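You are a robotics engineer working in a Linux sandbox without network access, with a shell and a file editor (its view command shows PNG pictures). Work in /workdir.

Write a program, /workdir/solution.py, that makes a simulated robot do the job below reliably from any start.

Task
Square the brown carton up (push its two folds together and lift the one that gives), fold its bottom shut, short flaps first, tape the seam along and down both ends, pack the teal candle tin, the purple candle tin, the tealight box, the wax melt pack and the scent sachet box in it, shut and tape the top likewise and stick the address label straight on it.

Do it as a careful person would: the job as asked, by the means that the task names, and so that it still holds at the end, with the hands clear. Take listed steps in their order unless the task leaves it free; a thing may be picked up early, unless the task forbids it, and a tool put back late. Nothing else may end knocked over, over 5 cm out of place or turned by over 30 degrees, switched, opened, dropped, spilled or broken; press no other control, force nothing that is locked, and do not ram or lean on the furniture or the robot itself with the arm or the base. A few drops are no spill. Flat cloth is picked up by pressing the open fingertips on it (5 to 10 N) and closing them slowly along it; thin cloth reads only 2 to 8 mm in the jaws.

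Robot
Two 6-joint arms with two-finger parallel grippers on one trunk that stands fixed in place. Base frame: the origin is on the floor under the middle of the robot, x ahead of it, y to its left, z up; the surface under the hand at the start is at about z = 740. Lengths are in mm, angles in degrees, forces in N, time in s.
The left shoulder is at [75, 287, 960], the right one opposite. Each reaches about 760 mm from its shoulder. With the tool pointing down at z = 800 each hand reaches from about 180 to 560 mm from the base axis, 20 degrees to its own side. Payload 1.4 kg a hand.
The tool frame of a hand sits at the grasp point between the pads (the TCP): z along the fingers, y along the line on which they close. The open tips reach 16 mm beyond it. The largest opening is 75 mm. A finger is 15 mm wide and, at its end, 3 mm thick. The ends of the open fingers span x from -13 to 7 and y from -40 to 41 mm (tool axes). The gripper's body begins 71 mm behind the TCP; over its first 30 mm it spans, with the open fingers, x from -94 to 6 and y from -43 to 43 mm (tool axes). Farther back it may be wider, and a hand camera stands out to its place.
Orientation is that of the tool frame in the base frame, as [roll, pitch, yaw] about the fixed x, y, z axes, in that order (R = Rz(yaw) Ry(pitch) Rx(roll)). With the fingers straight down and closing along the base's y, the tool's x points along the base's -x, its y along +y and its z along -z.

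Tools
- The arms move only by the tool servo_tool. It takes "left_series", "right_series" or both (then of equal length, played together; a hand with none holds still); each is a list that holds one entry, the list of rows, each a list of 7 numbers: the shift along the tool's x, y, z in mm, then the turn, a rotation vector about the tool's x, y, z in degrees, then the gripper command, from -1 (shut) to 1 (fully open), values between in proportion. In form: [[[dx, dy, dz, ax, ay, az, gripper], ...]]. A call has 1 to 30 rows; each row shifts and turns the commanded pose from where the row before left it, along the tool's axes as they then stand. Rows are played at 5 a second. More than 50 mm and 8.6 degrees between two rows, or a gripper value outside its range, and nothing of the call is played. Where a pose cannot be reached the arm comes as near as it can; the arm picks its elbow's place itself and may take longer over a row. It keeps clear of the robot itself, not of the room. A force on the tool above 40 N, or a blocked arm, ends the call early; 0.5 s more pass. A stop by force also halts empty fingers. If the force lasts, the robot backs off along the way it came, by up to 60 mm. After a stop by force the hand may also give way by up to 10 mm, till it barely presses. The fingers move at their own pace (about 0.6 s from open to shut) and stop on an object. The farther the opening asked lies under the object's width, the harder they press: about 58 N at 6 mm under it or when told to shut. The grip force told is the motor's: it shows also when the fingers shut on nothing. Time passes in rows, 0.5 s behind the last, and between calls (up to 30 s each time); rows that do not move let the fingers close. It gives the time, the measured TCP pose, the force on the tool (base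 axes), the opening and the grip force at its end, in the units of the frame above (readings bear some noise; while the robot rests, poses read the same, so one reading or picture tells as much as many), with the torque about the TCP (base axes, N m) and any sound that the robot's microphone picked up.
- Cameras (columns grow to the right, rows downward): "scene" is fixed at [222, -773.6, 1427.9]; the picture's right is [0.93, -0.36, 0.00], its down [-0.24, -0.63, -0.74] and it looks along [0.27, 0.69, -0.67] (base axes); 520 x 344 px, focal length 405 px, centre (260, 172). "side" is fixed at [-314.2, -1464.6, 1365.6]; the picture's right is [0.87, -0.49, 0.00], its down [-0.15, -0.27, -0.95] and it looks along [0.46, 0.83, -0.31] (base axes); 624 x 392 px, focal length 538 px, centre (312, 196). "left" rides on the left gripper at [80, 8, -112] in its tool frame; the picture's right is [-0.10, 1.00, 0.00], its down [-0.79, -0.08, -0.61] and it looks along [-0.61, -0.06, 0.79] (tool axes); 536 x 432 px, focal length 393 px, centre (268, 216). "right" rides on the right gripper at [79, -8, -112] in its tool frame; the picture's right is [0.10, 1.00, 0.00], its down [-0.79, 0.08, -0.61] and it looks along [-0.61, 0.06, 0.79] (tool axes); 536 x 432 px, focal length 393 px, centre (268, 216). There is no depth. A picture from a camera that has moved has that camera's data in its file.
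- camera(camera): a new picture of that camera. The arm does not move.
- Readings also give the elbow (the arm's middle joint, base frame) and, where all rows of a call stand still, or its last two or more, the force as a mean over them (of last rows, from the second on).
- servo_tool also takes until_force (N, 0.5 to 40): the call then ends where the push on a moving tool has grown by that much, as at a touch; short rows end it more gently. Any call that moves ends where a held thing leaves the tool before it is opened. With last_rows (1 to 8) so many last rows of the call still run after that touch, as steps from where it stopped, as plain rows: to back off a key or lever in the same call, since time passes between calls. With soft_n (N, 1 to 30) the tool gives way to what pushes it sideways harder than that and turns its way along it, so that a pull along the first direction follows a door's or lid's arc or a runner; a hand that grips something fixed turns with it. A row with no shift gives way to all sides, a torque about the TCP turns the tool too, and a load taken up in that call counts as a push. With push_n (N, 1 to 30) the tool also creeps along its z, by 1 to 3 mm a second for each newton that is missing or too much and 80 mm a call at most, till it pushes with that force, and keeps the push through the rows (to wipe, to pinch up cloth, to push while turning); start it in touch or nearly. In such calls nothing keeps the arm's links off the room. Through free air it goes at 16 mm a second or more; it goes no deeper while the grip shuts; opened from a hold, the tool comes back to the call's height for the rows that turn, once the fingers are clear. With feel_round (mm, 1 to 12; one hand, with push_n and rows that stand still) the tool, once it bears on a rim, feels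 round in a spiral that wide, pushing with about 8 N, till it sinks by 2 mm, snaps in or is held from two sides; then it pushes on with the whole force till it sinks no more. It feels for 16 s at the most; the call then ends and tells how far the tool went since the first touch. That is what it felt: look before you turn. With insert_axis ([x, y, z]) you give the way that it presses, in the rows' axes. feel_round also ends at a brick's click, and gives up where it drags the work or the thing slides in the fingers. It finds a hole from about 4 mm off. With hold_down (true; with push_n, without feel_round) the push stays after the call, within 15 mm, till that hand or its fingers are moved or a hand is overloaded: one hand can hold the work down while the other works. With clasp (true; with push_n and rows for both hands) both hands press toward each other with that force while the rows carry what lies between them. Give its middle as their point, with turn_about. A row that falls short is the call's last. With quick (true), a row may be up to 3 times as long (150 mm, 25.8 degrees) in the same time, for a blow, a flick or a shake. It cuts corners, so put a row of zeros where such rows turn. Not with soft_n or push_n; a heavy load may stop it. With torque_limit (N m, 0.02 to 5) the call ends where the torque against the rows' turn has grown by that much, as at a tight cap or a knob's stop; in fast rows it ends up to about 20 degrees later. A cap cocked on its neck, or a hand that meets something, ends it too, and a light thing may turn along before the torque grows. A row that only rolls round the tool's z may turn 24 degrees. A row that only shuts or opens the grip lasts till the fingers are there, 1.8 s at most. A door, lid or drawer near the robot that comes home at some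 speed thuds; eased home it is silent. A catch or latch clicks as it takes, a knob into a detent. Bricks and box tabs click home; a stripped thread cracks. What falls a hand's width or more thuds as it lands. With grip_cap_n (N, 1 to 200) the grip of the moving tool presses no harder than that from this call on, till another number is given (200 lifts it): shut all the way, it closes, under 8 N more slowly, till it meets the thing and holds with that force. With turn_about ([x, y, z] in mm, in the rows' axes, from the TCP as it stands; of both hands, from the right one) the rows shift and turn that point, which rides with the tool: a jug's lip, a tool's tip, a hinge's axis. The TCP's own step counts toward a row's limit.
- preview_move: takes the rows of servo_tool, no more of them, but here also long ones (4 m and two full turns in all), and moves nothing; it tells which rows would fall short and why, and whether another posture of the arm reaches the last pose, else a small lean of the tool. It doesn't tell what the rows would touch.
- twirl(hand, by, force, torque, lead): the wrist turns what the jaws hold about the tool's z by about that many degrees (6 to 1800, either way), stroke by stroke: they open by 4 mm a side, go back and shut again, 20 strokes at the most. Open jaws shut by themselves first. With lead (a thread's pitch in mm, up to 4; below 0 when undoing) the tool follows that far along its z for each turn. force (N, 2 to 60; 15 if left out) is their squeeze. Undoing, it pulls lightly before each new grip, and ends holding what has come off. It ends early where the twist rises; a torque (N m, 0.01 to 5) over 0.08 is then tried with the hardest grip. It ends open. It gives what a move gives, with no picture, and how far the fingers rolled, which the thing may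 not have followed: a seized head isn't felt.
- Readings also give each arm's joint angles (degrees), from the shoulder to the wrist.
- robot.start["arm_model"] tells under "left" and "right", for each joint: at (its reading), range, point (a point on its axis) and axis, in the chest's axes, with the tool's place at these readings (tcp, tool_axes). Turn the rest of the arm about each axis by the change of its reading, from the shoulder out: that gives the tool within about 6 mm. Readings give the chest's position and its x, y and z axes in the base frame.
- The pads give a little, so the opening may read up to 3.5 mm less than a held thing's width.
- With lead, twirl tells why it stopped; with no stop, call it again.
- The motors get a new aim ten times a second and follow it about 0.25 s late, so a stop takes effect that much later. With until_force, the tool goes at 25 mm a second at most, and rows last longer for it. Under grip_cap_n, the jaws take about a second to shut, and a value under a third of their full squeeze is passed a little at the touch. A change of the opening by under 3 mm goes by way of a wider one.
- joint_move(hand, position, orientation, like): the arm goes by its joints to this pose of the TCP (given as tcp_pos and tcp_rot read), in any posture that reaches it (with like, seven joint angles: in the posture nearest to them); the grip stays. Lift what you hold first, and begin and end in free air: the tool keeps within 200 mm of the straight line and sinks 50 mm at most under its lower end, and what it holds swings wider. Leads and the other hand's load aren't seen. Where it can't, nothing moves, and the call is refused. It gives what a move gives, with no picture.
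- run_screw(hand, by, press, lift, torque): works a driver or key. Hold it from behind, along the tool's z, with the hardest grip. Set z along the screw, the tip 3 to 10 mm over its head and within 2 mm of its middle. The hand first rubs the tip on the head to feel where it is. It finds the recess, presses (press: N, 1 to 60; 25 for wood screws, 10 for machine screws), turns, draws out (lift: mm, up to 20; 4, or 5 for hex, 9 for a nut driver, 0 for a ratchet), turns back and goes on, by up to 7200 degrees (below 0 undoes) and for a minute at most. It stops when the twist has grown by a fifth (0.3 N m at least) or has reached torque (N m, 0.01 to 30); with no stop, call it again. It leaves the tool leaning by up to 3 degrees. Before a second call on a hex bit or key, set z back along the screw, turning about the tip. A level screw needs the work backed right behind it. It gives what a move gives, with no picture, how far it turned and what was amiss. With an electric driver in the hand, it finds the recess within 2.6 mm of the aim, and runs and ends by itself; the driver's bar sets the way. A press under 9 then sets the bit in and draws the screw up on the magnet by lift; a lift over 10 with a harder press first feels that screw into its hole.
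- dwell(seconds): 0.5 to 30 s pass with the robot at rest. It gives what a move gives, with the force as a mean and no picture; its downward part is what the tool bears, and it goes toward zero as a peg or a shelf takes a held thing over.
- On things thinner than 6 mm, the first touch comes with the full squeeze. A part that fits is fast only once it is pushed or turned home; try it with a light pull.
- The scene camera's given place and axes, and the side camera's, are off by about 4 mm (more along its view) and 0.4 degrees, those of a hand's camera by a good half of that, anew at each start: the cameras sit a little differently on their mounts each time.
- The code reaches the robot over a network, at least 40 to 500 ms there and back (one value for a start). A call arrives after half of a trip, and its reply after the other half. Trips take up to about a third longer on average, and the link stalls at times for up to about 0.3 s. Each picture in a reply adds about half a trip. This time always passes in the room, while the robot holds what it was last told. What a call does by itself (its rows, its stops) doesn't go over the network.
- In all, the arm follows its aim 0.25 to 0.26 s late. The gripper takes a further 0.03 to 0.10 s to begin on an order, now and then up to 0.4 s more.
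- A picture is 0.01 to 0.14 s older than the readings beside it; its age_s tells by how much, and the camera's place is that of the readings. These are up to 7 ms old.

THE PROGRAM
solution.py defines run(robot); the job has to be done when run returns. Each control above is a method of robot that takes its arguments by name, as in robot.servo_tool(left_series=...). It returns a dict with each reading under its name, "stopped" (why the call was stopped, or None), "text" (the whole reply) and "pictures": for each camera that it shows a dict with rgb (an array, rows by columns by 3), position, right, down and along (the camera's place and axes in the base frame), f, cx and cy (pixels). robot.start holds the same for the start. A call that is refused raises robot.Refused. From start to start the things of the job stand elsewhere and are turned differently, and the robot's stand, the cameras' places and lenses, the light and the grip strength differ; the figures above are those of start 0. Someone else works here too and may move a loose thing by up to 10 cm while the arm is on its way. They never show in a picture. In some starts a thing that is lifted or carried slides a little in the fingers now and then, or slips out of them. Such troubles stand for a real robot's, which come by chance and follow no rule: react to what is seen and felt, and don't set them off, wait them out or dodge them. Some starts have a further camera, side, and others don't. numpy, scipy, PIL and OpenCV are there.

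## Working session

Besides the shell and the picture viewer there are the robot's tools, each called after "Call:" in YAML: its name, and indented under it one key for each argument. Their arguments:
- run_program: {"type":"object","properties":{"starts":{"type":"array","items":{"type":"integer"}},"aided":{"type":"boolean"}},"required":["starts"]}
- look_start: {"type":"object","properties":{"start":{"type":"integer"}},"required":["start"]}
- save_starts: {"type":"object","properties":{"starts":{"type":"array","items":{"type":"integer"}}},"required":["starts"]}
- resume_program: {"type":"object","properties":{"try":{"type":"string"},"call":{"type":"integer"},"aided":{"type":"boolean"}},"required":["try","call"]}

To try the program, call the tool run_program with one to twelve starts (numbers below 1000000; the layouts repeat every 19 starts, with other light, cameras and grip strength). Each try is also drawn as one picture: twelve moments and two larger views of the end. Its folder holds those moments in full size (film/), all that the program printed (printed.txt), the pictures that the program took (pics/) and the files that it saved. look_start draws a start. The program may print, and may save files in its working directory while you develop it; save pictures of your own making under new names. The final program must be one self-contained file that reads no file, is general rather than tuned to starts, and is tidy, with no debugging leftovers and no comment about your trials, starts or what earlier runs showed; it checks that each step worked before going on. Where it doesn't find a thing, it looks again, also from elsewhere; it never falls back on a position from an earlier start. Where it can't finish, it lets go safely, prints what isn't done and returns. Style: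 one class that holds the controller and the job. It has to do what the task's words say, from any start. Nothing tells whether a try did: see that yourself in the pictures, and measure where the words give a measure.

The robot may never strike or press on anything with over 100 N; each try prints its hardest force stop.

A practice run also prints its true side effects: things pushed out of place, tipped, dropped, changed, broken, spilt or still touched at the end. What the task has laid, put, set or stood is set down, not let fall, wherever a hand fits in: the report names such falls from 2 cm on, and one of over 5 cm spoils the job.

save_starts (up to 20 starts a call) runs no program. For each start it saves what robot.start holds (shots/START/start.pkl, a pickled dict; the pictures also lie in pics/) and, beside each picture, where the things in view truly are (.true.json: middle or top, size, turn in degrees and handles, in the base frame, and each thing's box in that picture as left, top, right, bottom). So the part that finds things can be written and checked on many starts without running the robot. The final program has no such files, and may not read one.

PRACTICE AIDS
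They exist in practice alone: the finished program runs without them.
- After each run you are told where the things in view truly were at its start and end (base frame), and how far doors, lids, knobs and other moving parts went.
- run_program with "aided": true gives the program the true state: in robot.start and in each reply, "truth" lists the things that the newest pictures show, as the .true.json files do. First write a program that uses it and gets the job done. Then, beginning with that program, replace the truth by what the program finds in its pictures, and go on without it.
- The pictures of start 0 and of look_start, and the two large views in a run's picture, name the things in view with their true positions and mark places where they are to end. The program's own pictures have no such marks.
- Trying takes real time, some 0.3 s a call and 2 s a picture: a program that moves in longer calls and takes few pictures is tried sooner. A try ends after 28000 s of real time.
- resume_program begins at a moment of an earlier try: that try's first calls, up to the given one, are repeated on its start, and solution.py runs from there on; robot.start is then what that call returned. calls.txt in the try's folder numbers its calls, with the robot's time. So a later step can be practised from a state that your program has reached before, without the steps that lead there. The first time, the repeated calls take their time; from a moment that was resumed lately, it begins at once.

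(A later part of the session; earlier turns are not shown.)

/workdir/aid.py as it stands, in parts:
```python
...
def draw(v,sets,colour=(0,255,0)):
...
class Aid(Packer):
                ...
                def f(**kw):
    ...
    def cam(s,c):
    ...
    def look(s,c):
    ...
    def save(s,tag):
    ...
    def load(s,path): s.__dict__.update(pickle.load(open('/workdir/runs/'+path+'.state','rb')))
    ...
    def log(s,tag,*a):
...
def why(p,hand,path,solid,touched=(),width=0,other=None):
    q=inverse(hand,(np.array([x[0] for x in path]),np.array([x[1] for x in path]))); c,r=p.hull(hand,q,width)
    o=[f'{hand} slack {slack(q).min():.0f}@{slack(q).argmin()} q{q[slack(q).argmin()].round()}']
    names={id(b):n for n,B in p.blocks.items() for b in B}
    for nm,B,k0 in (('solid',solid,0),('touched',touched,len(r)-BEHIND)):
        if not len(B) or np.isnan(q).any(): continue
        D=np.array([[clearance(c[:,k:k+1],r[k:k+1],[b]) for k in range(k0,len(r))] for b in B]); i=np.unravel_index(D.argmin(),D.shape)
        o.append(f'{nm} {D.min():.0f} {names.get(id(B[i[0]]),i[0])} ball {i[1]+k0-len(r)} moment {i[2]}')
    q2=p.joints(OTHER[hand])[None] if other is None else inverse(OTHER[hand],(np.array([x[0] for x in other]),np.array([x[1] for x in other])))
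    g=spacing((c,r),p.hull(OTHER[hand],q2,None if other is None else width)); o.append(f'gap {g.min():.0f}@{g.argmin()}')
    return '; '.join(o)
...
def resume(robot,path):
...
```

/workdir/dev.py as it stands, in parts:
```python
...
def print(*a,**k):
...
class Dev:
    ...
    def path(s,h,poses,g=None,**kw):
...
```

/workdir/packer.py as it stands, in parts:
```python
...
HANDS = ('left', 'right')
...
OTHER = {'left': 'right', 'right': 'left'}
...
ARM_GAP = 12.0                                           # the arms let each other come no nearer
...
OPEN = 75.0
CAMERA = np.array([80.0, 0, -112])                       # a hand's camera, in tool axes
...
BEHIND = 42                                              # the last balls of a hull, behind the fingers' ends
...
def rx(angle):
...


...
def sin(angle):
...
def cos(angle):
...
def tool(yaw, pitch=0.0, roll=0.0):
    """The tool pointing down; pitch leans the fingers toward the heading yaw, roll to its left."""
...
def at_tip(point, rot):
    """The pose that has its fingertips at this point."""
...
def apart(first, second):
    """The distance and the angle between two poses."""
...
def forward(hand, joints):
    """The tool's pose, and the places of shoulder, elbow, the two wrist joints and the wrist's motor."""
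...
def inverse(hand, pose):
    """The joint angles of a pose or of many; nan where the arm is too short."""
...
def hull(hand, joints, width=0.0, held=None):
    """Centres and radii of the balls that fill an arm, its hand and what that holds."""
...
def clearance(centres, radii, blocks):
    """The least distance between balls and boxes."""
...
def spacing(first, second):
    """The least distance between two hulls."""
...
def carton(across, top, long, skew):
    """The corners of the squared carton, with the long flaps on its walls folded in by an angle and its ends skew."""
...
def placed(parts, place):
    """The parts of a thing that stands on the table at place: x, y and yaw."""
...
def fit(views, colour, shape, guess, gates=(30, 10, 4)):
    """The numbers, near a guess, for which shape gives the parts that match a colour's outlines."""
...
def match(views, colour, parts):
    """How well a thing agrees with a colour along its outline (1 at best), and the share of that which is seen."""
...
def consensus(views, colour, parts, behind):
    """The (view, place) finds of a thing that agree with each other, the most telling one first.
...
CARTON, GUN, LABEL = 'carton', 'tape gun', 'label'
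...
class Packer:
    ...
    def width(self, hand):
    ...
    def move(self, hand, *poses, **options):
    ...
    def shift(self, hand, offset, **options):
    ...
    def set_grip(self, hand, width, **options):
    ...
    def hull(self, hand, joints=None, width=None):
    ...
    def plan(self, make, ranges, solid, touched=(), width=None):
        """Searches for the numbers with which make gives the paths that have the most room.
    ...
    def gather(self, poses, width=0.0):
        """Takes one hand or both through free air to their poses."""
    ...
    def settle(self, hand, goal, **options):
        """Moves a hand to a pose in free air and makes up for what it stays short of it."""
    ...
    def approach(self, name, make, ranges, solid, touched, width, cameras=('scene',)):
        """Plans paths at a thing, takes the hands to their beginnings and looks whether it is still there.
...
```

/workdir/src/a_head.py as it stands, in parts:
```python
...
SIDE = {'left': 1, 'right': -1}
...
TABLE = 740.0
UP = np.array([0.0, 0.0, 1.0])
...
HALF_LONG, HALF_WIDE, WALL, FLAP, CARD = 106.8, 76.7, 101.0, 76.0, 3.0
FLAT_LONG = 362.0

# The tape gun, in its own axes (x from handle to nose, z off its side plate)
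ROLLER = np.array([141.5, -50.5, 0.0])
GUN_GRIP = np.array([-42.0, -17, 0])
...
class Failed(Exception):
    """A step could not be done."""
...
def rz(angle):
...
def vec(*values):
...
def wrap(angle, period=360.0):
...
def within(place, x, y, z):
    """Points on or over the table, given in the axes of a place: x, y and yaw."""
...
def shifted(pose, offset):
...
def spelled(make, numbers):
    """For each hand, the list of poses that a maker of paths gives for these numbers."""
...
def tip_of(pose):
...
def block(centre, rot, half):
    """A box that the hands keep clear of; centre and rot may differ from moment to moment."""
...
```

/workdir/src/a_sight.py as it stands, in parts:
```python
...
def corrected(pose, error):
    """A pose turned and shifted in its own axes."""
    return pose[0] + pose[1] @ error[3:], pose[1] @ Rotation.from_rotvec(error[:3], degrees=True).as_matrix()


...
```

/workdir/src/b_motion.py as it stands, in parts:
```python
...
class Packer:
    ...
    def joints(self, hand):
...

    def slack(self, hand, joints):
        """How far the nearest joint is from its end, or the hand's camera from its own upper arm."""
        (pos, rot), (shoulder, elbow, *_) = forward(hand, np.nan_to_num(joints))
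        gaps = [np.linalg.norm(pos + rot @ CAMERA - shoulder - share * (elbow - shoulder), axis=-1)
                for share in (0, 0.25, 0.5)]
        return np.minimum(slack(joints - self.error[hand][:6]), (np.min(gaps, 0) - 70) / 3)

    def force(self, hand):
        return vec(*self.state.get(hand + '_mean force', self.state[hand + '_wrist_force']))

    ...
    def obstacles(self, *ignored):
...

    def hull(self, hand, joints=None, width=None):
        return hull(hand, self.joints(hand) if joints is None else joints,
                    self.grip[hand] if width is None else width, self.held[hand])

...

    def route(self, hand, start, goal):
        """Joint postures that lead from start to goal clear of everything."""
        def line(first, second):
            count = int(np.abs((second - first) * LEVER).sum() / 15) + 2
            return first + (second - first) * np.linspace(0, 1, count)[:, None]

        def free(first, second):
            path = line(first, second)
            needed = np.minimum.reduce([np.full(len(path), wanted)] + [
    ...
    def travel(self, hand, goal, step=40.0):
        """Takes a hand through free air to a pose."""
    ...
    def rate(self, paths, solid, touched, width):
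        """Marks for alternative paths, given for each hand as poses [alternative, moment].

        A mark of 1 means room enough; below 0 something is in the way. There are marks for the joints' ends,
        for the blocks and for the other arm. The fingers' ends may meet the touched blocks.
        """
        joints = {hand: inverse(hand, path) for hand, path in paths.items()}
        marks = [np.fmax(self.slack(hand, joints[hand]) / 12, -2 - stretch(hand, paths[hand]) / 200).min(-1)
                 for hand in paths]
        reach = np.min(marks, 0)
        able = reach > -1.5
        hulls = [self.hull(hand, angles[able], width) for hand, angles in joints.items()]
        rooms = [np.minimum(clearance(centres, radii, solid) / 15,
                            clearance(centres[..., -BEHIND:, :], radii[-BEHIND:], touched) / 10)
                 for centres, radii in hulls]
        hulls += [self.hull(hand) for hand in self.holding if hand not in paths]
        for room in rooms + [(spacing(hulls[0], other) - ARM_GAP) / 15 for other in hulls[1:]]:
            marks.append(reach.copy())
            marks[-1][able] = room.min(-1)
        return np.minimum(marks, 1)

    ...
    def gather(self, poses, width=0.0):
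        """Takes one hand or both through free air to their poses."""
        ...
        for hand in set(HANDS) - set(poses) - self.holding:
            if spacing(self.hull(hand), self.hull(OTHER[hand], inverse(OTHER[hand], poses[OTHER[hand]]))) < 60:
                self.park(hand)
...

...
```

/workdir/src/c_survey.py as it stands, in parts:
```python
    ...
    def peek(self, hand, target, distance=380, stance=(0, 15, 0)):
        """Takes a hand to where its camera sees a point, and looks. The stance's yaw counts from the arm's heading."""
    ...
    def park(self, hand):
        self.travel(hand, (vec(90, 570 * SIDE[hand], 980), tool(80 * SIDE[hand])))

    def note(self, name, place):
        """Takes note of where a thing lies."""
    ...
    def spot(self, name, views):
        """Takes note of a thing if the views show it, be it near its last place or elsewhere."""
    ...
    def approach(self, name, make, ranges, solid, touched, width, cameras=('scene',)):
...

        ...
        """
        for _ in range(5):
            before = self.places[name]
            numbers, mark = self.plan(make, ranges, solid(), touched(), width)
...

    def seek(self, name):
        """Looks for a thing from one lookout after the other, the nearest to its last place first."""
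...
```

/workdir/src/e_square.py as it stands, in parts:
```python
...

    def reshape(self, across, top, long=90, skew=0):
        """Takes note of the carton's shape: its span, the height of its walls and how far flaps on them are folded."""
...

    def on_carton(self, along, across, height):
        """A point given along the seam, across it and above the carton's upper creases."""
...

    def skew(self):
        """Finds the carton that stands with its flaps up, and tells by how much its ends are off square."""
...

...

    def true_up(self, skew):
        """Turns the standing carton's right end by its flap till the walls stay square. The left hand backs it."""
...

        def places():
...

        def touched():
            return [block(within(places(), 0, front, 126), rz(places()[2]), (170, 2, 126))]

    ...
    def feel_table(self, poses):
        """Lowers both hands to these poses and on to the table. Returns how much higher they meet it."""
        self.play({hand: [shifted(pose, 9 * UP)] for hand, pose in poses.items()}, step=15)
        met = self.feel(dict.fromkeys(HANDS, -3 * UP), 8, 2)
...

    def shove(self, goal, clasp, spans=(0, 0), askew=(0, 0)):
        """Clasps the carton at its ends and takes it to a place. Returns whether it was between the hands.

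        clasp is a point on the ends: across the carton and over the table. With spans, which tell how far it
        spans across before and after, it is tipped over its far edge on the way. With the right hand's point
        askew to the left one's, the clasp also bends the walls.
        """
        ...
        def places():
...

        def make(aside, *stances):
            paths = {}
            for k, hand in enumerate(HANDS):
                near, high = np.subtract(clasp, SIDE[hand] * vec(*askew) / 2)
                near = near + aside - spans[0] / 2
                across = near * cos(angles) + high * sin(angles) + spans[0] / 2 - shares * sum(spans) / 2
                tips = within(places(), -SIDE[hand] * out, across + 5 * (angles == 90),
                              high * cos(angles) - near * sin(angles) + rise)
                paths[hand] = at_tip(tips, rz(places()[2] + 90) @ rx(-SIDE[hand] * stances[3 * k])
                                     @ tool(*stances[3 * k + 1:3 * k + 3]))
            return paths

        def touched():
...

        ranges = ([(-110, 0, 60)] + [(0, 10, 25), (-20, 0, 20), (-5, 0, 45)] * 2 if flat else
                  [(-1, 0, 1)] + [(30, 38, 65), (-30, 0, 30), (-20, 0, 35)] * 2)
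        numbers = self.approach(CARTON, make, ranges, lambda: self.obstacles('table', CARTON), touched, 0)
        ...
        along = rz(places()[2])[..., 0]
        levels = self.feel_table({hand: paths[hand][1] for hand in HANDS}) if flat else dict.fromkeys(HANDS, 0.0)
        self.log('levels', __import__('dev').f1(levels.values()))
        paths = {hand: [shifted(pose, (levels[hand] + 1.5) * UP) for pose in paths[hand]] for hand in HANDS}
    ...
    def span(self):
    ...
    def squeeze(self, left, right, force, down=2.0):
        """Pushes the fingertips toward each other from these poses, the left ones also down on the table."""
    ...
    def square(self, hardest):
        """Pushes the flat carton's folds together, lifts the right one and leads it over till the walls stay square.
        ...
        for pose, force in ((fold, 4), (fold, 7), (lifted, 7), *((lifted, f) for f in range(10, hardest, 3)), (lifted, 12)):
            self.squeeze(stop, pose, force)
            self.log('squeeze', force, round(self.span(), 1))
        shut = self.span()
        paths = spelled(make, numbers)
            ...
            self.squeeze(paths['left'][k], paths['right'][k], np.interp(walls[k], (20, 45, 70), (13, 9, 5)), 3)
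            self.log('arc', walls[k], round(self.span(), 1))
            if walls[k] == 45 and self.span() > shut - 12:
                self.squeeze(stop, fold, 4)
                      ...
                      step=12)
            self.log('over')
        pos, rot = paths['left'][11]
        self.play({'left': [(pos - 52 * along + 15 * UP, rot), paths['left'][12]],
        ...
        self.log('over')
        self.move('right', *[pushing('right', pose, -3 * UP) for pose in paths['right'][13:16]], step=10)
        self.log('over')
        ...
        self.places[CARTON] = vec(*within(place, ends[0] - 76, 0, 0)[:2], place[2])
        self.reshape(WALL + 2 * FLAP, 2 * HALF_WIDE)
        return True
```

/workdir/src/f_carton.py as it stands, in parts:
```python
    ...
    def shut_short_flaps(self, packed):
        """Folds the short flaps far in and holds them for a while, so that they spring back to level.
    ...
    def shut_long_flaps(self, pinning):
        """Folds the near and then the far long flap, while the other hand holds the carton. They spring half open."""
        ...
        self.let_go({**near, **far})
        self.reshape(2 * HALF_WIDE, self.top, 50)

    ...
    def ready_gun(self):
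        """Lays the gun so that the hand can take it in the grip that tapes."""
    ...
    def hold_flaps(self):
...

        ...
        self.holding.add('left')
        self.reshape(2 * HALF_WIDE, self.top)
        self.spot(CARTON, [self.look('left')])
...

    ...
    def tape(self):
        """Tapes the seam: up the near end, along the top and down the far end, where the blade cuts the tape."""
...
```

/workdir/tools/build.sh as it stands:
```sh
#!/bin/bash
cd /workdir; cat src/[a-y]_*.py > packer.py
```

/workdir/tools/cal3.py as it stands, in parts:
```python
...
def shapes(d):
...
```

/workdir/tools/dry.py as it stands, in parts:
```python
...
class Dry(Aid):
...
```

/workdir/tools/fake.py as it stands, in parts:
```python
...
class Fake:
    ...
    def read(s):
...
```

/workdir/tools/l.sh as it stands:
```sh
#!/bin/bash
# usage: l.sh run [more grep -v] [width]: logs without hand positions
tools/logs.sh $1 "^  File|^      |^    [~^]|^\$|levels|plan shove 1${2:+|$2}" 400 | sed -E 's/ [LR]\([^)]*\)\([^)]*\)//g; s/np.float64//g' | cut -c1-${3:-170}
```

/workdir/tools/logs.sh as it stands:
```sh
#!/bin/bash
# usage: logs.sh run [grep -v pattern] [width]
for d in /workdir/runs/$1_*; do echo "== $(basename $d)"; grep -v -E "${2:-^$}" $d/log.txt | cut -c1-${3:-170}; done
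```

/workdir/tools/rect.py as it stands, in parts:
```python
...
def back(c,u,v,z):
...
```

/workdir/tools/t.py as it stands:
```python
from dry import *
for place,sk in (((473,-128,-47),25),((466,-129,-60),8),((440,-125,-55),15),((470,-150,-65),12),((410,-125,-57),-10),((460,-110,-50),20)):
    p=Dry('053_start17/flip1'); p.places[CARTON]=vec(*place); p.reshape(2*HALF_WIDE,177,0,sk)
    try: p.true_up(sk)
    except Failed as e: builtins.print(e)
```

```bash
cd /workdir; cat > tools/meet.py <<'E'
import pickle,re,collections,sys
from packer import *
o=pickle.load(open('runs/059_start9/probe.pkl','rb'))
print(collections.Counter(re.sub(r'[\d.]+','#',x[2])[:90] for x in o).most_common(6))
G=collections.defaultdict(list)
def nm(i,n):
    k=i-n
    return 'upper' if k==-1 else 'fore%d'%(k+7) if k>=-7 else 'link' if k==-8 else 'motor' if k==-9 else 'cam' if k==-10 else 'bracket' if k>=-13 else 'body' if k>=-16 else 'palm' if k>=-28 else 'finger'
for Q,gap,t in o:
    m=re.findall(r'row (\d+): the arm would meet the other',t)
    if not m: continue
    k=min(map(int,m))-1
    if k==0: continue
    (a,ra),(b,rb)=[hull(h,Q[h][k],0) for h in HANDS]; D=np.linalg.norm(a[:,None]-b,axis=-1)-ra[:,None]-rb; i,j=np.unravel_index(D.argmin(),D.shape)
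    G[tuple(sorted((nm(i,len(a)),nm(j,len(b)))))].append(gap[k])
for k,v in sorted(G.items(),key=lambda kv:-len(kv[1])): print(k,len(v),np.percentile(v,[0,50,90,100]).round())
E
python3 tools/meet.py
```

```text
[('every row is in reach', 638), ('right hand would fall short: row # (row #: the arm would meet the other arm; short by # mm', 18), ('left hand would fall short: row # (row #: the arm would meet the other arm; short by # mm ', 9), ('right hand would fall short: row #, # (row #: the arm would meet the other arm; short by #', 5), ('right hand would fall short: row #, #, # (row #: the arm would meet the other arm; short b', 5), ('right hand would fall short: row #, #, #, #, # (row #: the arm would meet the other arm; s', 4)]
('motor', 'palm') 17 [-4.  3.  8. 11.]
('motor', 'motor') 7 [1. 7. 9. 9.]
('body', 'motor') 5 [0. 3. 6. 7.]
('fore1', 'motor') 5 [1. 3. 6. 7.]
('body', 'finger') 4 [-4. -2.  3.  4.]
('finger', 'motor') 3 [3. 5. 8. 9.]
('palm', 'palm') 3 [0. 9. 9. 9.]
('fore0', 'palm') 2 [ 6.  8.  9. 10.]
('fore0', 'motor') 2 [16. 16. 17. 17.]
('finger', 'palm') 2 [1. 1. 2. 2.]
('body', 'palm') 2 [-2. -1. -1. -1.]
('finger', 'finger') 2 [-1. -0. -0.  0.]
('finger', 'link') 1 [12. 12. 12. 12.]
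('fore2', 'motor') 1 [1. 1. 1. 1.]
('link', 'palm') 1 [11. 11. 11. 11.]
('bracket', 'finger') 1 [6. 6. 6. 6.]
('cam', 'finger') 1 [-0. -0. -0. -0.]
('cam', 'motor') 1 [-4. -4. -4. -4.]
('cam', 'palm') 1 [3. 3. 3. 3.]
('link', 'motor') 1 [8. 8. 8. 8.]
```

```bash
cd /workdir; python3 - <<'E'
s=open('src/b_motion.py').read()
old=s[s.index("    def slack(self, hand, joints):"):s.index("    def force(self")]
new='''    def told(self, hand, joints):
        """What an arm's joints read in a posture; the robot keeps to its limits by these."""
        error = self.error[hand]
        return inverse(hand, corrected(forward(hand, joints)[0], -error[6:])) - error[:6]

    def slack(self, hand, joints):
        """How far the nearest joint is from its end, or the hand's camera from its own upper arm."""
        (pos, rot), (shoulder, elbow, *_) = forward(hand, np.nan_to_num(joints))
        gaps = [np.linalg.norm(pos + rot @ CAMERA - shoulder - share * (elbow - shoulder), axis=-1)
                for share in (0, 0.25, 0.5)]
        return np.minimum(slack(self.told(hand, joints)), (np.min(gaps, 0) - 70) / 3)

'''
s=s.replace(old,new)
old=s[s.index("    def hull(self, hand"):s.index("    def route(self")]
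new='''    def hull(self, hand, joints, width=None):
        return hull(hand, joints, self.grip[hand] if width is None else width, self.held[hand])

    def gap(self, postures, width=None):
        """How much nearer the arms may come from these postures; an arm that has none stays as it is."""
        hulls = [self.hull(hand, self.told(hand, postures[hand]), width) if hand in postures
                 else self.hull(hand, self.told(hand, self.joints(hand))) for hand in HANDS]
        return np.nan_to_num(spacing(*hulls)) - ARM_GAP

    def room(self, hand, joints):
        """For each posture, how far the arm stays from things, from the other arm and from its joints' ends."""
        return np.fmin.reduce([clearance(*self.hull(hand, joints), self.obstacles()), 4 * self.slack(hand, joints),
                               self.gap({hand: joints})])

'''
s=s.replace(old,new)
old=s[s.index("        hulls = [self.hull(hand, angles[able], width)"):s.index("            marks.append(reach.copy())")]
new='''        joints = {hand: angles[able] for hand, angles in joints.items()}
        rooms = [np.minimum(clearance(centres, radii, solid) / 15,
                            clearance(centres[..., -BEHIND:, :], radii[-BEHIND:], touched) / 10)
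                 for centres, radii in (self.hull(hand, angles, width) for hand, angles in joints.items())]
        if len(self.holding | set(paths)) == 2:
            rooms.append(self.gap(joints, width) / 15)
        for room in rooms:
'''
s=s.replace(old,new)
s=s.replace("if spacing(self.hull(hand), self.hull(OTHER[hand], inverse(OTHER[hand], poses[OTHER[hand]]))) < 60:","if self.gap({OTHER[hand]: inverse(OTHER[hand], poses[OTHER[hand]])}) < 50:")
open('src/b_motion.py','w').write(s)
s=open('aid.py').read()
s=s.replace("p.hull(OTHER[hand],q2,None if other is None else width))","p.hull(OTHER[hand],q2,None if other is None else width))")
open('aid.py','w').write(s)
E
grep -n "self.hull(" src/*.py | cut -c1-140; sed -i 's/return pose\[0\] + pose\[1\] @ error\[3:\], pose/return pose[0] + pose[1] @ error[3:], pose/' src/a_sight.py; tools/build.sh;  python3 tools/t.py 2>&1 | grep -v fake | cut -c1-170; python3 - <<'E'
import pickle,numpy as np
np.set_printoptions(precision=1,suppress=True,linewidth=170)
print(pickle.load(open('/workdir/runs/053_start17/flip1.state','rb'))['error'])
E
```

```text
src/b_motion.py:165:        hulls = [self.hull(hand, self.told(hand, postures[hand]), width) if hand in postures
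src/b_motion.py:166:                 else self.hull(hand, self.told(hand, self.joints(hand))) for hand in HANDS]
src/b_motion.py:171:        return np.fmin.reduce([clearance(*self.hull(hand, joints), self.obstacles()), 4 * self.slack(hand, joints),
src/b_motion.py:246:                 for centres, radii in (self.hull(hand, angles, width) for hand, angles in joints.items())]
168 plan true_up 0.77 [ 10.  37. -65.  40.  42.] 0.8s
168 plan true_up 1.00 [  1.  28. -69.  36.  41.] 0.3s
168 plan true_up 1.00 [ -0.  28. -69.  43.  43.] 0.3s
168 plan true_up 1.00 [ -3.  26. -77.  34.  44.] 0.3s
168 plan true_up 1.00 [ -1.  48. -63.  38.  40.] 0.3s
168 plan true_up 0.91 [  6.  33. -59.  39.  38.] 0.2s
{'left': array([-0.9, -0. ,  0.9,  2.3,  1.8,  3.9, -0.1, -0.2, -0.9, -0.9, -0. , -1. ]), 'right': array([ 0.2, -0.5,  1.1, -1.3, -3.1, -0.4,  0.4, -0.4, -0.7,  1.2,  1.5, -0.6]), 'scene': array([ 0.2, -0. , -0.1,  0. , -0.6, -0.4])}
```

```bash
cd /workdir; python3 - <<'E'
s=open('src/e_square.py').read()
old=s[s.index("    def reshape"):s.index("    def on_carton")]
new='''    def reshape(self, form, skew=0):
        """Takes note of the carton's form."""
        self.top = form[1]
        self.shapes[CARTON] = 'brown', [carton(*form, skew)]
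        self.note(CARTON, self.places[CARTON])

'''
s=s.replace(old,new)
old=s[s.index("    def skew(self)"):s.index("    def true_up")]
new='''    def inspect(self, *forms):
        """Finds the squared carton. Tells which of these forms it has, and by how much its ends are off square."""
        last = self.places[CARTON]
        self.blocks[CARTON] = [block(within(last, 0, 0, 0), rz(last[2]), (130, 130, 255))]
        for hand in HANDS:
            self.park(hand)
        scene = self.look('scene')
        for hand, stance in (('left', (-20, 35, 0)), ('right', (0, 30, 0)), ('left', (20, 20, 0))):
            views = [scene, self.peek(hand, within(last, 0, 0, 110), 500, stance)]
            self.park(hand)
            finds = []
            for form in forms:
                def shape(numbers):
                    return placed([carton(*form, numbers[3])], numbers)

                found = consensus([scene], 'brown', [carton(*form, 0)], self.behind)
                for guess in [last] + [place for _, place in found]:
                    numbers = fit(views, 'brown', shape, vec(*guess, 0), (50, 30, 10, 4))
                    finds.append((match(views, 'brown', shape(numbers))[0], form, numbers))
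            agreed, form, (x, y, yaw, skew) = max(finds, key=lambda find: find[0])
            self.log('inspect', form, vec(x, y, yaw, skew).round(1), np.round([find[0] for find in finds], 2))
            for view in views: cv2.imwrite(f's{view.call:03d}_{view.name}.jpg', __import__('aid').draw(view, [shape((x, y, yaw, skew))]))
            if agreed > 0.7:
                self.places[CARTON] = vec(x, y, last[2] + wrap(yaw - last[2], 180))
                self.reshape(form, skew)
                return form, skew
        raise Failed('the carton does not have the form that it should have')

    def flip(self, before, after, clasp, askew=0):
        """Tips the carton over its far edge, from one form to another."""
        for _ in range(4):
            self.shove(self.work, clasp, (before[0], after[0]), askew)
            form, skew = self.inspect(after, before)
            if form == after:
                return skew
            askew /= 2
        raise Failed('the carton could not be turned over')

'''
s=s.replace(old,new)
s=s.replace("spans=(0, 0), askew=(0, 0)):","spans=(0, 0), askew=0):")
s=s.replace('''With the right hand's point
        askew to the left one's, the clasp also bends the walls.''','''The right hand's point
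        lies higher by askew, which keeps loose walls from folding back.''')
s=s.replace('''                near, high = np.subtract(clasp, SIDE[hand] * vec(*askew) / 2)
                near = near + aside - spans[0] / 2
''','''                near, high = clasp[0] + aside - spans[0] / 2, clasp[1] - SIDE[hand] * askew / 2
''')
s=s.replace('''        levels = self.feel_table({hand: paths[hand][1] for hand in HANDS}) if flat else dict.fromkeys(HANDS, 0.0)
''','''        levels = dict.fromkeys(HANDS, 0.0)
        if flat or askew:
            levels = self.feel_table({hand: path[1] for hand, path in paths.items()})
''')
s=s.replace('''        """Lowers both hands to these poses and on to the table. Returns how much higher they meet it."""
''','''        """Lowers both hands from these poses on to the table. Returns how much higher than thought they meet it."""
        poses = {hand: shifted(pose, (TABLE + 3 - tip_of(pose)[2]) * UP) for hand, pose in poses.items()}
''')
s=s.replace("[(30, 38, 65), (-30, 0, 30), (-20, 0, 35)] * 2)","[(30, 38, 50 if askew else 65), (-30, 0, 30), (-20, 0, 35)] * 2)")
s=s.replace("self.reshape(WALL + 2 * FLAP, 2 * HALF_WIDE)","self.reshape(TUBE)")
s=s.replace("""            self.squeeze(stop, pose, force)
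            self.log('squeeze', force, round(self.span(), 1))
""","""            self.squeeze(stop, pose, force)
""").replace("""            self.log('arc', walls[k], round(self.span(), 1))
""","").replace("            self.log('over')\n","").replace("        self.log('over')\n        self.move('right', *[","        self.move('right', *[")
open('src/e_square.py','w').write(s)
s=open('src/a_head.py').read()
s=s.replace('''FLAT_LONG = 362.0
''','''FLAT_LONG = 362.0
# Its forms: the span across it, the height of its walls and how far the long flaps on top of them are folded
TUBE, UPENDED, LYING, UPRIGHT = (253, 153, 90), (153, 177, 0), (180, 153, 90), (153, 104, 0)
''')
open('src/a_head.py','w').write(s)
s=open('src/f_carton.py').read()
s=s.replace("self.reshape(2 * HALF_WIDE, self.top, 50)","self.reshape((153, self.top, 50))").replace("self.reshape(2 * HALF_WIDE, self.top)","self.reshape((153, self.top, 90))")
open('src/f_carton.py','w').write(s)
s=open('src/c_survey.py').read()
old=s[s.index("        for _ in range(5):\n            before"):s.index("    def seek(")]
new='''        sure = name == CARTON and self.holding
        for _ in range(5):
            before = self.places[name]
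            numbers, mark = self.plan(make, ranges, solid(), touched(), width)
            if mark < -0.6:
                raise Failed(f'there is no room for the hands at the {name}')
            self.gather({hand: path[0] for hand, path in spelled(make, numbers).items()}, width)
            if sure:
                return numbers
            if not self.spot(name, [self.look(camera) for camera in cameras]):
                self.seek(name)
                sure = np.abs(self.places[name] - before).max() < 15
            elif np.abs(self.places[name] - before).max() < 15:
                return numbers
        raise Failed(f'the {name} does not stay in its place')

'''
s=s.replace(old,new)
open('src/c_survey.py','w').write(s)
E
tools/build.sh; cat > solution.py <<'E'
import sys; sys.path.insert(0,'/workdir')
from aid import *
@main
def run(robot):
    p=resume(robot,'043_start17/squared'); p.work=vec(458,-125,-57.6)
    skew=p.flip(TUBE,UPENDED,(-35,35),10)
    while abs(skew)>8: p.true_up(skew); skew=p.inspect(UPENDED)[1]
    p.save('flip1')
    p.shut_short_flaps(False); p.save('short'); p.shut_long_flaps(None); p.save('shut')
    p.ready_gun(); p.log('ready',p.places[GUN],p.err(GUN)); p.save('ready')
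    p.tape(); p.cam('scene'); p.cam('side'); p.save('taped')
E
```

```text
(no output)
```

Call:
resume_program:
  try: "043_start17"
  call: 147
  aided: true

```text
start 17: the program ran to its end; ended at 354 s after 34 calls; force stops 0; side effects: none; picture: runs/060_start17/film.png
truly, at the start (base frame, mm): brown carton middle [523.0, -275.0, 742.0], turned -90.0 degrees; candle tin middle [574.0, -93.0, 759.0], turned 18.0 degrees; brown carton inside top [478.0, -275.0, 818.0], turned -90.0 degrees; candle tin middle [519.0, 170.0, 759.0], turned 50.0 degrees; tealight box middle [378.0, 59.0, 758.0], turned 87.0 degrees; wax melt pack middle [459.0, -36.0, 752.0], turned -107.0 degrees; scent sachet box middle [629.0, 112.0, 751.0], turned 145.0 degrees; address label middle [666.0, -40.0, 815.0], turned -90.0 degrees; brown carton left bottom flap middle [438.0, -245.0, 748.0], turned to 0.0 degrees (shut 90.0, open 0.0); brown carton front bottom flap middle [434.0, -275.0, 742.0], turned to 0.0 degrees (shut 90.0, open 0.0); brown carton left wall middle [523.0, -245.0, 748.0], turned to 2.0 degrees (shut 90.0, open 0.0); brown carton back bottom flap middle [434.0, -425.0, 751.0], turned to 0.0 degrees (shut 90.0, open 0.0); brown carton left top flap middle [608.0, -245.0, 748.0], turned to 0.0 degrees (shut 90.0, open 0.0); brown carton right bottom flap middle [438.0, -455.0, 744.0], turned to -0.0 degrees (shut 90.0, open 0.0); brown carton back wall middle [523.0, -425.0, 751.0], turned to 178.0 degrees (shut 90.0, open 0.0); brown carton front top flap middle [612.0, -275.0, 742.0], turned to 0.0 degrees (shut 90.0, open 0.0)
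truly, at the end (base frame, mm): brown carton middle [366.0, -191.0, 742.0], turned -46.0 degrees; candle tin middle [564.0, 274.0, 759.0], turned 19.0 degrees; brown carton inside top [334.0, -222.0, 818.0], turned -46.0 degrees; candle tin middle [519.0, 170.0, 759.0], turned 50.0 degrees; tealight box middle [413.0, 164.0, 758.0], turned 160.0 degrees; wax melt pack middle [422.0, 262.0, 752.0], turned -14.0 degrees; scent sachet box middle [629.0, 112.0, 751.0], turned 145.0 degrees; address label middle [666.0, -40.0, 815.0], turned -90.0 degrees; brown carton back bottom flap middle [327.0, -278.0, 891.0], turned to 0.2 degrees (shut 90.0, open 0.0); brown carton right bottom flap middle [391.0, -339.0, 816.0], turned to 1.2 degrees (shut 90.0, open 0.0)
truly, parts that move: brown carton left bottom flap turns from 90 (shut) to 0 (open) degrees: 0 at the start, 0 to 0 on the way, 0 at the end; brown carton front bottom flap turns from 90 (shut) to 0 (open) degrees: 0 at the start, 0 to 0.5 on the way, 0.5 at the end; brown carton left wall turns from 90 (shut) to 0 (open) degrees: 2 at the start, 2 to 89.3 on the way, 76.4 at the end; brown carton back bottom flap turns from 90 (shut) to 0 (open) degrees: 0 at the start, 0 to 0.2 on the way, 0.2 at the end; brown carton left top flap turns from 90 (shut) to 0 (open) degrees: 0 at the start, 0 to 0 on the way, 0 at the end; brown carton right bottom flap turns from 90 (shut) to 0 (open) degrees: -0 at the start, -0 to 1.2 on the way, 1.2 at the end; brown carton back wall turns from 90 (shut) to 0 (open) degrees: 178 at the start, 90.7 to 178 on the way, 103.6 at the end; brown carton front top flap turns from 90 (shut) to 0 (open) degrees: 0 at the start, 0 to 0.9 on the way, 0.9 at the end
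EXC
```

```bash
cd /workdir; tools/l.sh 060 'plan shove 0.[6-9]'
```

```text
== 060_start17
151 spot carton (421 -143 -85) moved (3 -17 -1) 1.00 0.73 err (-7 8 -0)
154 spot carton (421 -143 -85) moved (0 0 -0) 1.00 0.60 err (-7 8 -0)
166 met (1.9 0.8) C(429 -150 742)y-85t0 lw=88 rw=88
167 clasped -0.3 C(428 -152 744)y-86t1 lw=89 rw=88
168 shoved -1.0 C(415 -153 845)y-55t57 lw=72 rw=72
169 released C(366 -191 742)y-46t0 kw=104 lw=76 rw=76
175 inspect (253, 153, 90) [ 507.1 -138.   -33.8   56.9] [0.1 0.1] C(366 -191 742)y-46t0
178 inspect (253, 153, 90) [ 377.1 -210.3  -47.1   -0. ] [0.1 0.5] C(366 -191 742)y-46t0
181 inspect (253, 153, 90) [ 409.6 -177.8  -25.6   24.5] [0.1 0.3] C(366 -191 742)y-46t0
Traceback (most recent call last):
packer.Failed: the carton does not have the form that it should have
```

```bash
cd /workdir; python3 - <<'E'
s=open('src/e_square.py').read()
old=s[s.index("    def flip(self"):s.index("    def true_up")]
new='''    def stand_up(self, before, after):
        """Takes the lying carton by its upper near flap and stands it at the place of work, that end up."""
        tilts = vec(0, 0, 10, 20, 32, 44, 56, 68, 80, 90, 90, 90)
        turns = tilts + vec(18, 18, 8, 0, 0, 3, 6, 9, 12, 12, 12, 12)
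        lifts = vec(0, 0, 0, 6, *[14] * 6, 3, 3)
        backs = vec(65, *[0] * 10, 75)
        shares = np.clip((tilts - 20) / 60, 0, 1)

        def frames():
            first, last = (vec(*within(place, 0, across, 0)[:2], place[2])
                           for place, across in ((self.places[CARTON], before[0] / 2), (self.work, -HALF_WIDE)))
            edges = first[:, None] + np.outer(last - first, shares)
            return within(edges, 0, 0, lifts), rz(edges[2]), rz(edges[2]) @ rx(-tilts)

        def make(along, pitch):
            edge, level, tilted = frames()
            flap = level @ rx(90 - turns)
            rot = flap @ tool(0, pitch)
            pinch = edge + tilted @ vec(0, -after[1], 151) + along[..., None] * level[..., 0] + 52 * flap[..., 2]
            return {'left': (pinch - backs[:, None] * rot[..., 2], rot)}

        def touched():
            edge, _, tilted = frames()
            return [block(edge + tilted @ vec(0, 15 - before[0] / 2, 76), tilted, (107, before[0] / 2 - 15, 76))]

        path = spelled(make, self.approach(CARTON, make, [(-55, -10, 30), (10, 35, 55)],
                                           lambda: self.obstacles(CARTON), touched, OPEN))['left']
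        self.move('left', path[1], step=15)
        self.set_grip('left', 0, rest=2, grip_cap_n=200)
        self.log('pinched', self.width('left'))
        if self.width('left') > 1:
            self.move('left', *path[2:10], step=20)
            self.settle('left', path[9])
            self.log('up')
            self.move('left', path[10], step=5)
            self.log('down')
            self.note(CARTON, self.work)
        self.set_grip('left', 50)
        self.shift('left', -75 * self.aim['left'][1][:, 2], step=20)

    def turn_over(self, before, after):
        """Tips the carton a quarter turn away from the robot. Tells by how much its ends are off square then."""
        for _ in range(4):
            if after == LYING:
                self.shove(self.work, (-55, 90), (before[0], after[0]))
            else:
                self.stand_up(before, after)
            form, skew = self.inspect(after, before)
            if form == after:
                return skew
        raise Failed('the carton could not be turned over')

'''
s=s.replace(old,new)
s=s.replace("spans=(0, 0), askew=0):","spans=(0, 0)):")
s=s.replace(''' The right hand's point
        lies higher by askew, which keeps loose walls from folding back.''','')
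old=s[s.index("        def make(aside, *stances):\n            paths = {}\n            for k, hand in enumerate(HANDS):\n                near, high"):s.index("        def touched():\n            return [block(within(places(), 0, 0, 0)")]
new='''        def make(aside, *stances):
            near = clasp[0] + aside - spans[0] / 2
            across = near * cos(angles) + clasp[1] * sin(angles) + spans[0] / 2 - shares * sum(spans) / 2
            across += 5 * (angles == 90)
            height = clasp[1] * cos(angles) - near * sin(angles) + rise
            return {hand: at_tip(within(places(), -SIDE[hand] * out, across, height),
                                 rz(places()[2] + 90) @ rx(-SIDE[hand] * stances[3 * k])
                                 @ tool(*stances[3 * k + 1:3 * k + 3])) for k, hand in enumerate(HANDS)}

'''
s=s.replace(old,new)
s=s.replace('''        levels = dict.fromkeys(HANDS, 0.0)
        if flat or askew:
            levels = self.feel_table({hand: path[1] for hand, path in paths.items()})
''','''        levels = self.feel_table({hand: paths[hand][1] for hand in HANDS}) if flat else dict.fromkeys(HANDS, 0.0)
''')
s=s.replace('''        """Lowers both hands from these poses on to the table. Returns how much higher than thought they meet it."""
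        poses = {hand: shifted(pose, (TABLE + 3 - tip_of(pose)[2]) * UP) for hand, pose in poses.items()}
''','''        """Lowers both hands to these poses and on to the table. Returns how much higher they meet it."""
''').replace("(30, 38, 50 if askew else 65)","(30, 38, 65)")
open('src/e_square.py','w').write(s)
E
tools/build.sh; cat > tools/t.py <<'E'
from dry import *
for place,work,forms in (((421,-142,-85),(458,-125,-57.6),0),((335,-140,-85),(410,-125,-57.6),0),((370,-140,-85),(410,-125,-57.6),0),((425,-185,-90),(460,-200,-66),0),((340,-110,-68),(410,-125,-57.6),0),((458,-125,-57.6),(458,-125,-57.6),1),((410,-125,-57.6),(410,-125,-57.6),1),((460,-200,-66),(460,-200,-66),1)):
    p=Dry('043_start17/squared'); p.places[CARTON]=vec(*place); p.work=vec(*work); f=[(TUBE,UPENDED),(LYING,UPRIGHT)][forms]; p.reshape(f[0])
    try: p.stand_up(*f)
    except Failed as e: builtins.print(e)
E
python3 tools/t.py 2>&1 | grep -v fake | cut -c1-170
```

```text
147 plan stand_up 1.00 [-20.  49.] 0.1s
147 plan stand_up 0.40 [-17.  41.] 0.3s
147 plan stand_up 1.00 [-13.  42.] 0.1s
147 plan stand_up 0.57 [-55.  55.] 0.2s
147 plan stand_up 0.91 [13. 47.] 0.1s
147 plan stand_up 1.00 [-15.  43.] 0.1s
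147 plan stand_up 1.00 [-10.  35.] 0.1s
147 plan stand_up 1.00 [-39.  55.] 0.1s
```

```bash
cd /workdir; sed -i 's/skew=p.flip(TUBE,UPENDED,(-35,35),10)/skew=p.turn_over(TUBE,UPENDED)/' solution.py
```

```text
(no output)
```

Call:
resume_program:
  try: "043_start17"
  call: 147
  aided: true

```text
start 17: the program ran to its end; ended at 347 s after 26 calls; force stops 0; side effects: none; picture: runs/061_start17/film.png
truly, at the start (base frame, mm): brown carton middle [523.0, -275.0, 742.0], turned -90.0 degrees; candle tin middle [574.0, -93.0, 759.0], turned 18.0 degrees; brown carton inside top [478.0, -275.0, 818.0], turned -90.0 degrees; candle tin middle [519.0, 170.0, 759.0], turned 50.0 degrees; tealight box middle [378.0, 59.0, 758.0], turned 87.0 degrees; wax melt pack middle [459.0, -36.0, 752.0], turned -107.0 degrees; scent sachet box middle [629.0, 112.0, 751.0], turned 145.0 degrees; address label middle [666.0, -40.0, 815.0], turned -90.0 degrees; brown carton left bottom flap middle [438.0, -245.0, 748.0], turned to 0.0 degrees (shut 90.0, open 0.0); brown carton front bottom flap middle [434.0, -275.0, 742.0], turned to 0.0 degrees (shut 90.0, open 0.0); brown carton left wall middle [523.0, -245.0, 748.0], turned to 2.0 degrees (shut 90.0, open 0.0); brown carton back bottom flap middle [434.0, -425.0, 751.0], turned to 0.0 degrees (shut 90.0, open 0.0); brown carton left top flap middle [608.0, -245.0, 748.0], turned to 0.0 degrees (shut 90.0, open 0.0); brown carton right bottom flap middle [438.0, -455.0, 744.0], turned to -0.0 degrees (shut 90.0, open 0.0); brown carton back wall middle [523.0, -425.0, 751.0], turned to 178.0 degrees (shut 90.0, open 0.0); brown carton front top flap middle [612.0, -275.0, 742.0], turned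 to 0.0 degrees (shut 90.0, open 0.0)
truly, at the end (base frame, mm): brown carton middle [461.0, -136.0, 742.0], turned -95.0 degrees; candle tin middle [564.0, 274.0, 759.0], turned 19.0 degrees; brown carton inside top [417.0, -132.0, 818.0], turned -95.0 degrees; candle tin middle [519.0, 170.0, 759.0], turned 50.0 degrees; tealight box middle [413.0, 164.0, 758.0], turned 160.0 degrees; wax melt pack middle [422.0, 262.0, 752.0], turned -14.0 degrees; scent sachet box middle [629.0, 112.0, 751.0], turned 145.0 degrees; address label middle [666.0, -40.0, 815.0], turned -90.0 degrees
truly, parts that move: brown carton left bottom flap turns from 90 (shut) to 0 (open) degrees: 0 at the start, 0 to 0 on the way, 0 at the end; brown carton front bottom flap turns from 90 (shut) to 0 (open) degrees: 0 at the start, 0 to 1.2 on the way, 1.2 at the end; brown carton left wall turns from 90 (shut) to 0 (open) degrees: 2 at the start, 2 to 93.2 on the way, 80.2 at the end; brown carton back bottom flap turns from 90 (shut) to 0 (open) degrees: 0 at the start, -33.5 to 0 on the way, -13.9 at the end; brown carton left top flap turns from 90 (shut) to 0 (open) degrees: 0 at the start, 0 to 0.1 on the way, 0.1 at the end; brown carton right bottom flap turns from 90 (shut) to 0 (open) degrees: -0 at the start, -0 to 0.4 on the way, 0.3 at the end; brown carton back wall turns from 90 (shut) to 0 (open) degrees: 178 at the start, 86.8 to 178 on the way, 99.8 at the end; brown carton front top flap turns from 90 (shut) to 0 (open) degrees: 0 at the start, 0 to 0 on the way, 0 at the end
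EXC
```

```bash
cd /workdir; tools/l.sh 061 'plan shove 0.[6-9]' | sed -E 's/ [a-z]tf=[-0-9]*//g'
```

```text
== 061_start17
148 plan stand_up 1.00 [-22.  49.] 0.1s
151 spot carton (421 -142 -86) moved (4 -17 -1) 1.00 0.82 err (-7 8 -1)
151 plan stand_up 1.00 [-21.  49.] 0.1s
153 spot carton (421 -143 -86) moved (-0 -0 -0) 1.00 0.82 err (-7 8 -1)
155 pinched 2.9 C(426 -149 743)y-86t2 kbf=-12 kw=92 lw=88 rw=88
  !! 156 left  row 13 (row 13: the arm would meet the other arm; short by 4.0 mm and 2.0 degrees) gap 10 balls -26,-5
  !! 157 left  row 1 (row 1: the arm would meet the other arm; short by 21.0 mm and 8.0 degrees) gap 10 balls -26,-5
157 up C(435 -154 791)y-83t21 kbf=-32 kw=87 lw=93 rw=93
  !! 158 left  row 1 (row 1: the arm would meet the other arm; short by 3.0 mm and 1.0 degrees) gap 10 balls -26,-5
158 down C(435 -153 791)y-83t21 kbf=-34 kw=87 lw=93 rw=93
167 inspect (253, 153, 90) [ 455.1 -130.3  -93.4    2.2] [0.2 0.2 0.7] C(461 -136 742)y-95t0
170 inspect (253, 153, 90) [ 450.9 -142.6  -94.7   -2.6] [0.2 0.4 0.6] C(461 -136 742)y-95t0
173 inspect (253, 153, 90) [ 465.9 -152.8  -84.7   -1.4] [0.2 0.3 0.4] C(461 -136 742)y-95t0
Traceback (most recent call last):
packer.Failed: the carton does not have the form that it should have
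```

```bash
cd /workdir; ls runs/061_start17/s*.jpg; python3 tools/mont.py view/a.png 4 0.6 runs/061_start17/s*.jpg
```

```text
runs/061_start17/s164_scene.jpg
runs/061_start17/s166_left.jpg
runs/061_start17/s169_right.jpg
runs/061_start17/s172_left.jpg
```

View /workdir/view/a.png

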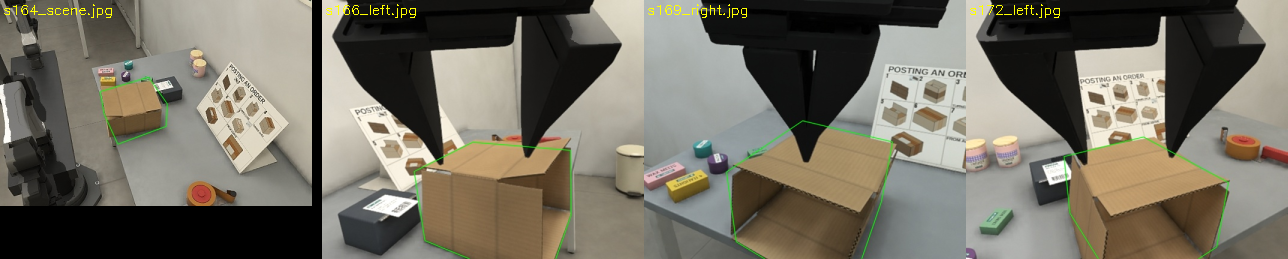

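```bash
cd /workdir; python3 - <<'E'
s=open('src/b_motion.py').read()
s=s.replace('''            if self.gap({OTHER[hand]: inverse(OTHER[hand], poses[OTHER[hand]])}) < 50:
                self.park(hand)
''','''            self.park(hand)
''')
open('src/b_motion.py','w').write(s)
s=open('src/c_survey.py').read()
s=s.replace('''        self.travel(hand, (vec(90, 570 * SIDE[hand], 980), tool(80 * SIDE[hand])))
''','''        home = vec(90, 570 * SIDE[hand], 980), tool(80 * SIDE[hand])
        if apart(self.aim[hand], home)[0] > 5:
            self.travel(hand, home)
''')
open('src/c_survey.py','w').write(s)
s=open('src/e_square.py').read()
s=s.replace("if agreed > 0.7:","if agreed > 0.55:")
open('src/e_square.py','w').write(s)
E
tools/build.sh
```

```text
(no output)
```

Call:
resume_program:
  try: "043_start17"
  call: 147
  aided: true

```text
start 17: the program ran to its end; ended at 514 s after 113 calls; force stops 0; side effects: pk carton back bottom is still touched; pk carton front bottom is still touched; picture: runs/062_start17/film.png
truly, at the start (base frame, mm): brown carton middle [523.0, -275.0, 742.0], turned -90.0 degrees; candle tin middle [574.0, -93.0, 759.0], turned 18.0 degrees; brown carton inside top [478.0, -275.0, 818.0], turned -90.0 degrees; candle tin middle [519.0, 170.0, 759.0], turned 50.0 degrees; tealight box middle [378.0, 59.0, 758.0], turned 87.0 degrees; wax melt pack middle [459.0, -36.0, 752.0], turned -107.0 degrees; scent sachet box middle [629.0, 112.0, 751.0], turned 145.0 degrees; address label middle [666.0, -40.0, 815.0], turned -90.0 degrees; brown carton left bottom flap middle [438.0, -245.0, 748.0], turned to 0.0 degrees (shut 90.0, open 0.0); brown carton front bottom flap middle [434.0, -275.0, 742.0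], turned to 0.0 degrees (shut 90.0, open 0.0); brown carton left wall middle [523.0, -245.0, 748.0], turned to 2.0 degrees (shut 90.0, open 0.0); brown carton back bottom flap middle [434.0, -425.0, 751.0], turned to 0.0 degrees (shut 90.0, open 0.0); brown carton left top flap middle [608.0, -245.0, 748.0], turned to 0.0 degrees (shut 90.0, open 0.0); brown carton right bottom flap middle [438.0, -455.0, 744.0], turned to -0.0 degrees (shut 90.0, open 0.0); brown carton back wall middle [523.0, -425.0, 751.0], turned to 178.0 degrees (shut 90.0, open 0.0); brown carton front top flap middle [612.0, -275.0, 742.0], turned to 0.0 degrees (shut 90.0, open 0.0)
truly, at the end (base frame, mm): brown carton middle [383.0, -170.0, 866.0], turned -62.0 degrees; candle tin middle [564.0, 274.0, 759.0], turned 19.0 degrees; brown carton inside top [451.0, -133.0, 911.0], turned -62.0 degrees; tealight box middle [413.0, 164.0, 758.0], turned 160.0 degrees; wax melt pack middle [422.0, 262.0, 752.0], turned -14.0 degrees; brown carton left bottom flap middle [418.0, -76.0, 908.0], turned to 97.6 degrees (shut 90.0, open 0.0); brown carton front bottom flap middle [417.0, -152.0, 922.0], turned to 83.2 degrees (shut 90.0, open 0.0); brown carton back bottom flap middle [488.0, -121.0, 921.0], turned to 83.7 degrees (shut 90.0, open 0.0); brown carton left wall middle [402.0, -42.0, 866.0], turned to 87.5 degrees (shut 90.0, open 0.0); brown carton back wall middle [521.0, -102.0, 866.0], turned to 92.5 degrees (shut 90.0, open 0.0); brown carton right bottom flap middle [487.0, -196.0, 914.0], turned to 89.5 degrees (shut 90.0, open 0.0); brown carton left top flap middle [402.0, -42.0, 782.0], turned to 0.0 degrees (shut 90.0, open 0.0); brown carton right wall middle [503.0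, -230.0, 866.0], turned to 87.5 degrees (shut 90.0, open 0.0); brown carton front top flap middle [384.0, -170.0, 778.0], turned to 0.9 degrees (shut 90.0, open 0.0); brown carton back top flap middle [520.0, -103.0, 778.0], turned to 2.2 degrees (shut 90.0, open 0.0); brown carton right top flap middle [503.0, -230.0, 782.0], turned to -0.0 degrees (shut 90.0, open 0.0)
truly, parts that move: brown carton left bottom flap turns from 90 (shut) to 0 (open) degrees: 0 at the start, 0 to 160.9 on the way, 97.6 at the end; brown carton front bottom flap turns from 90 (shut) to 0 (open) degrees: 0 at the start, -3.3 to 90.5 on the way, 83.2 at the end; brown carton left wall turns from 90 (shut) to 0 (open) degrees: 2 at the start, 2 to 89.3 on the way, 87.5 at the end; brown carton back bottom flap turns from 90 (shut) to 0 (open) degrees: 0 at the start, -13 to 90.4 on the way, 83.7 at the end; brown carton left top flap turns from 90 (shut) to 0 (open) degrees: 0 at the start, 0 to 0 on the way, 0 at the end; brown carton right bottom flap turns from 90 (shut) to 0 (open) degrees: -0 at the start, -0 to 141.3 on the way, 89.5 at the end; brown carton back wall turns from 90 (shut) to 0 (open) degrees: 178 at the start, 90.7 to 178 on the way, 92.5 at the end; brown carton front top flap turns from 90 (shut) to 0 (open) degrees: 0 at the start, -0.3 to 12 on the way, 0.9 at the end
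EXC
```

```bash
cd /workdir; tools/l.sh 062 'plan shove 0.[6-9]' | sed -E 's/ [a-z]tf=[-0-9]*//g'
```

```text
== 062_start17
148 plan stand_up 1.00 [-22.  49.] 0.1s
151 spot carton (421 -142 -86) moved (4 -17 -1) 1.00 1.00 err (-7 8 -1)
151 plan stand_up 1.00 [-22.  49.] 0.1s
153 spot carton (421 -142 -86) moved (-0 -0 -0) 1.00 1.00 err (-7 8 -1)
155 pinched 2.6 C(427 -149 743)y-86t2 kbf=-13 kw=92 lw=88 rw=88
158 up C(387 -171 897)y-59t98 kw=93 lw=87 rw=87
159 down C(386 -171 891)y-59t98 kw=93 lw=87 rw=87
167 inspect (153, 177, 0) [ 440.8 -118.5  -64.1    2.3] [0.8 1.  0.4] C(377 -154 866)y-64t90
##### flip1 call 167 t 328.2
167 plan folding 0.11 [  4. -24.  24.  -6.   2.  21.   8.  24.  -1.] 1.1s
    why left slack 14@12 q[46. 43. 55. 59. 94. 20.]; solid 75 robot ball -1 moment 10; touched 6 1 ball -42 moment 10; gap 27@12
    why right slack 15@0 q[ 4. 29. 57. 72. 83.  2.]; solid 93 robot ball -1 moment 0; touched 1 5 ball -12 moment 10; gap 27@12
170 spot carton (440 -120 -63) moved (-1 -1 1) 1.00 0.72 err (-8 4 1)
186 held 4 C(381 -161 866)y-65t90 kw=93 lbf=161 lw=87 rbf=140 rw=87
188 let go C(381 -161 866)y-65t90 kw=93 lbf=98 lw=87 rbf=86 rw=87
##### short call 188 t 377.8
188 plan folding 0.92 [ 45.  12.  -3. -59.  67.  38.   0.  -3.  -8.] 0.7s
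191 spot carton (445 -126 -65) moved (5 -7 -1) 0.88 0.93 err (-8 5 1)
204 held 5 C(377 -163 866)y-65t90 fbf=86 kbf=6 kw=93 lbf=98 lw=87 rbf=89 rw=87
206 let go C(372 -165 866)y-64t90 fbf=90 kw=93 lbf=98 lw=87 rbf=90 rw=87
206 plan folding 1.00 [ 70. -14.  34. -43. -15.  17.  30.  -2.  -5.] 0.2s
224 held 3 C(373 -166 866)y-62t90 fbf=90 kbf=89 kw=92 lbf=98 lw=88 rbf=92 rw=88
226 let go C(376 -165 866)y-61t90 fbf=53 kbf=53 kw=93 lbf=98 lw=87 rbf=90 rw=87
##### shut call 226 t 441.8
226 plan take_gun 0.99 [-80.  -0.  52.] 0.0s
229 spot tape gun (573 -658 12) moved (8 2 -0) 1.00 0.62 err (16 18 2)
232 gun 21.9 C(376 -165 866)y-61t90
241 ready [ 414. -600.   34.] (10 18 3) C(376 -165 866)y-61t90
##### ready call 241 t 473.4
241 plan hold_flaps 1.00 [ 40. -60.] 0.0s
245 spot carton (441 -128 -57) moved (-4 -2 8) 0.63 0.32 err (-4 3 5)
252 spot carton FAILED
252 down C(378 -163 866)y-61t90 fbf=90 kbf=89 kw=93 lbf=98 lw=87 rbf=90 rw=87
252 plan take_gun 1.00 [-42. 180. -15.] 0.1s
254 spot tape gun (413 -601 33) moved (-1 -1 -1) 1.00 0.57 err (9 17 2)
258 gun 22.1 C(378 -163 866)y-61t90 fbf=90 kbf=89 kw=93 lbf=98 lw=87 rbf=90 rw=87
  STOP 260 stopped in row 23 (right hand): the held thing left the tool; the commanded pose is now the measured one
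Traceback (most recent call last):
packer.Slipped
```

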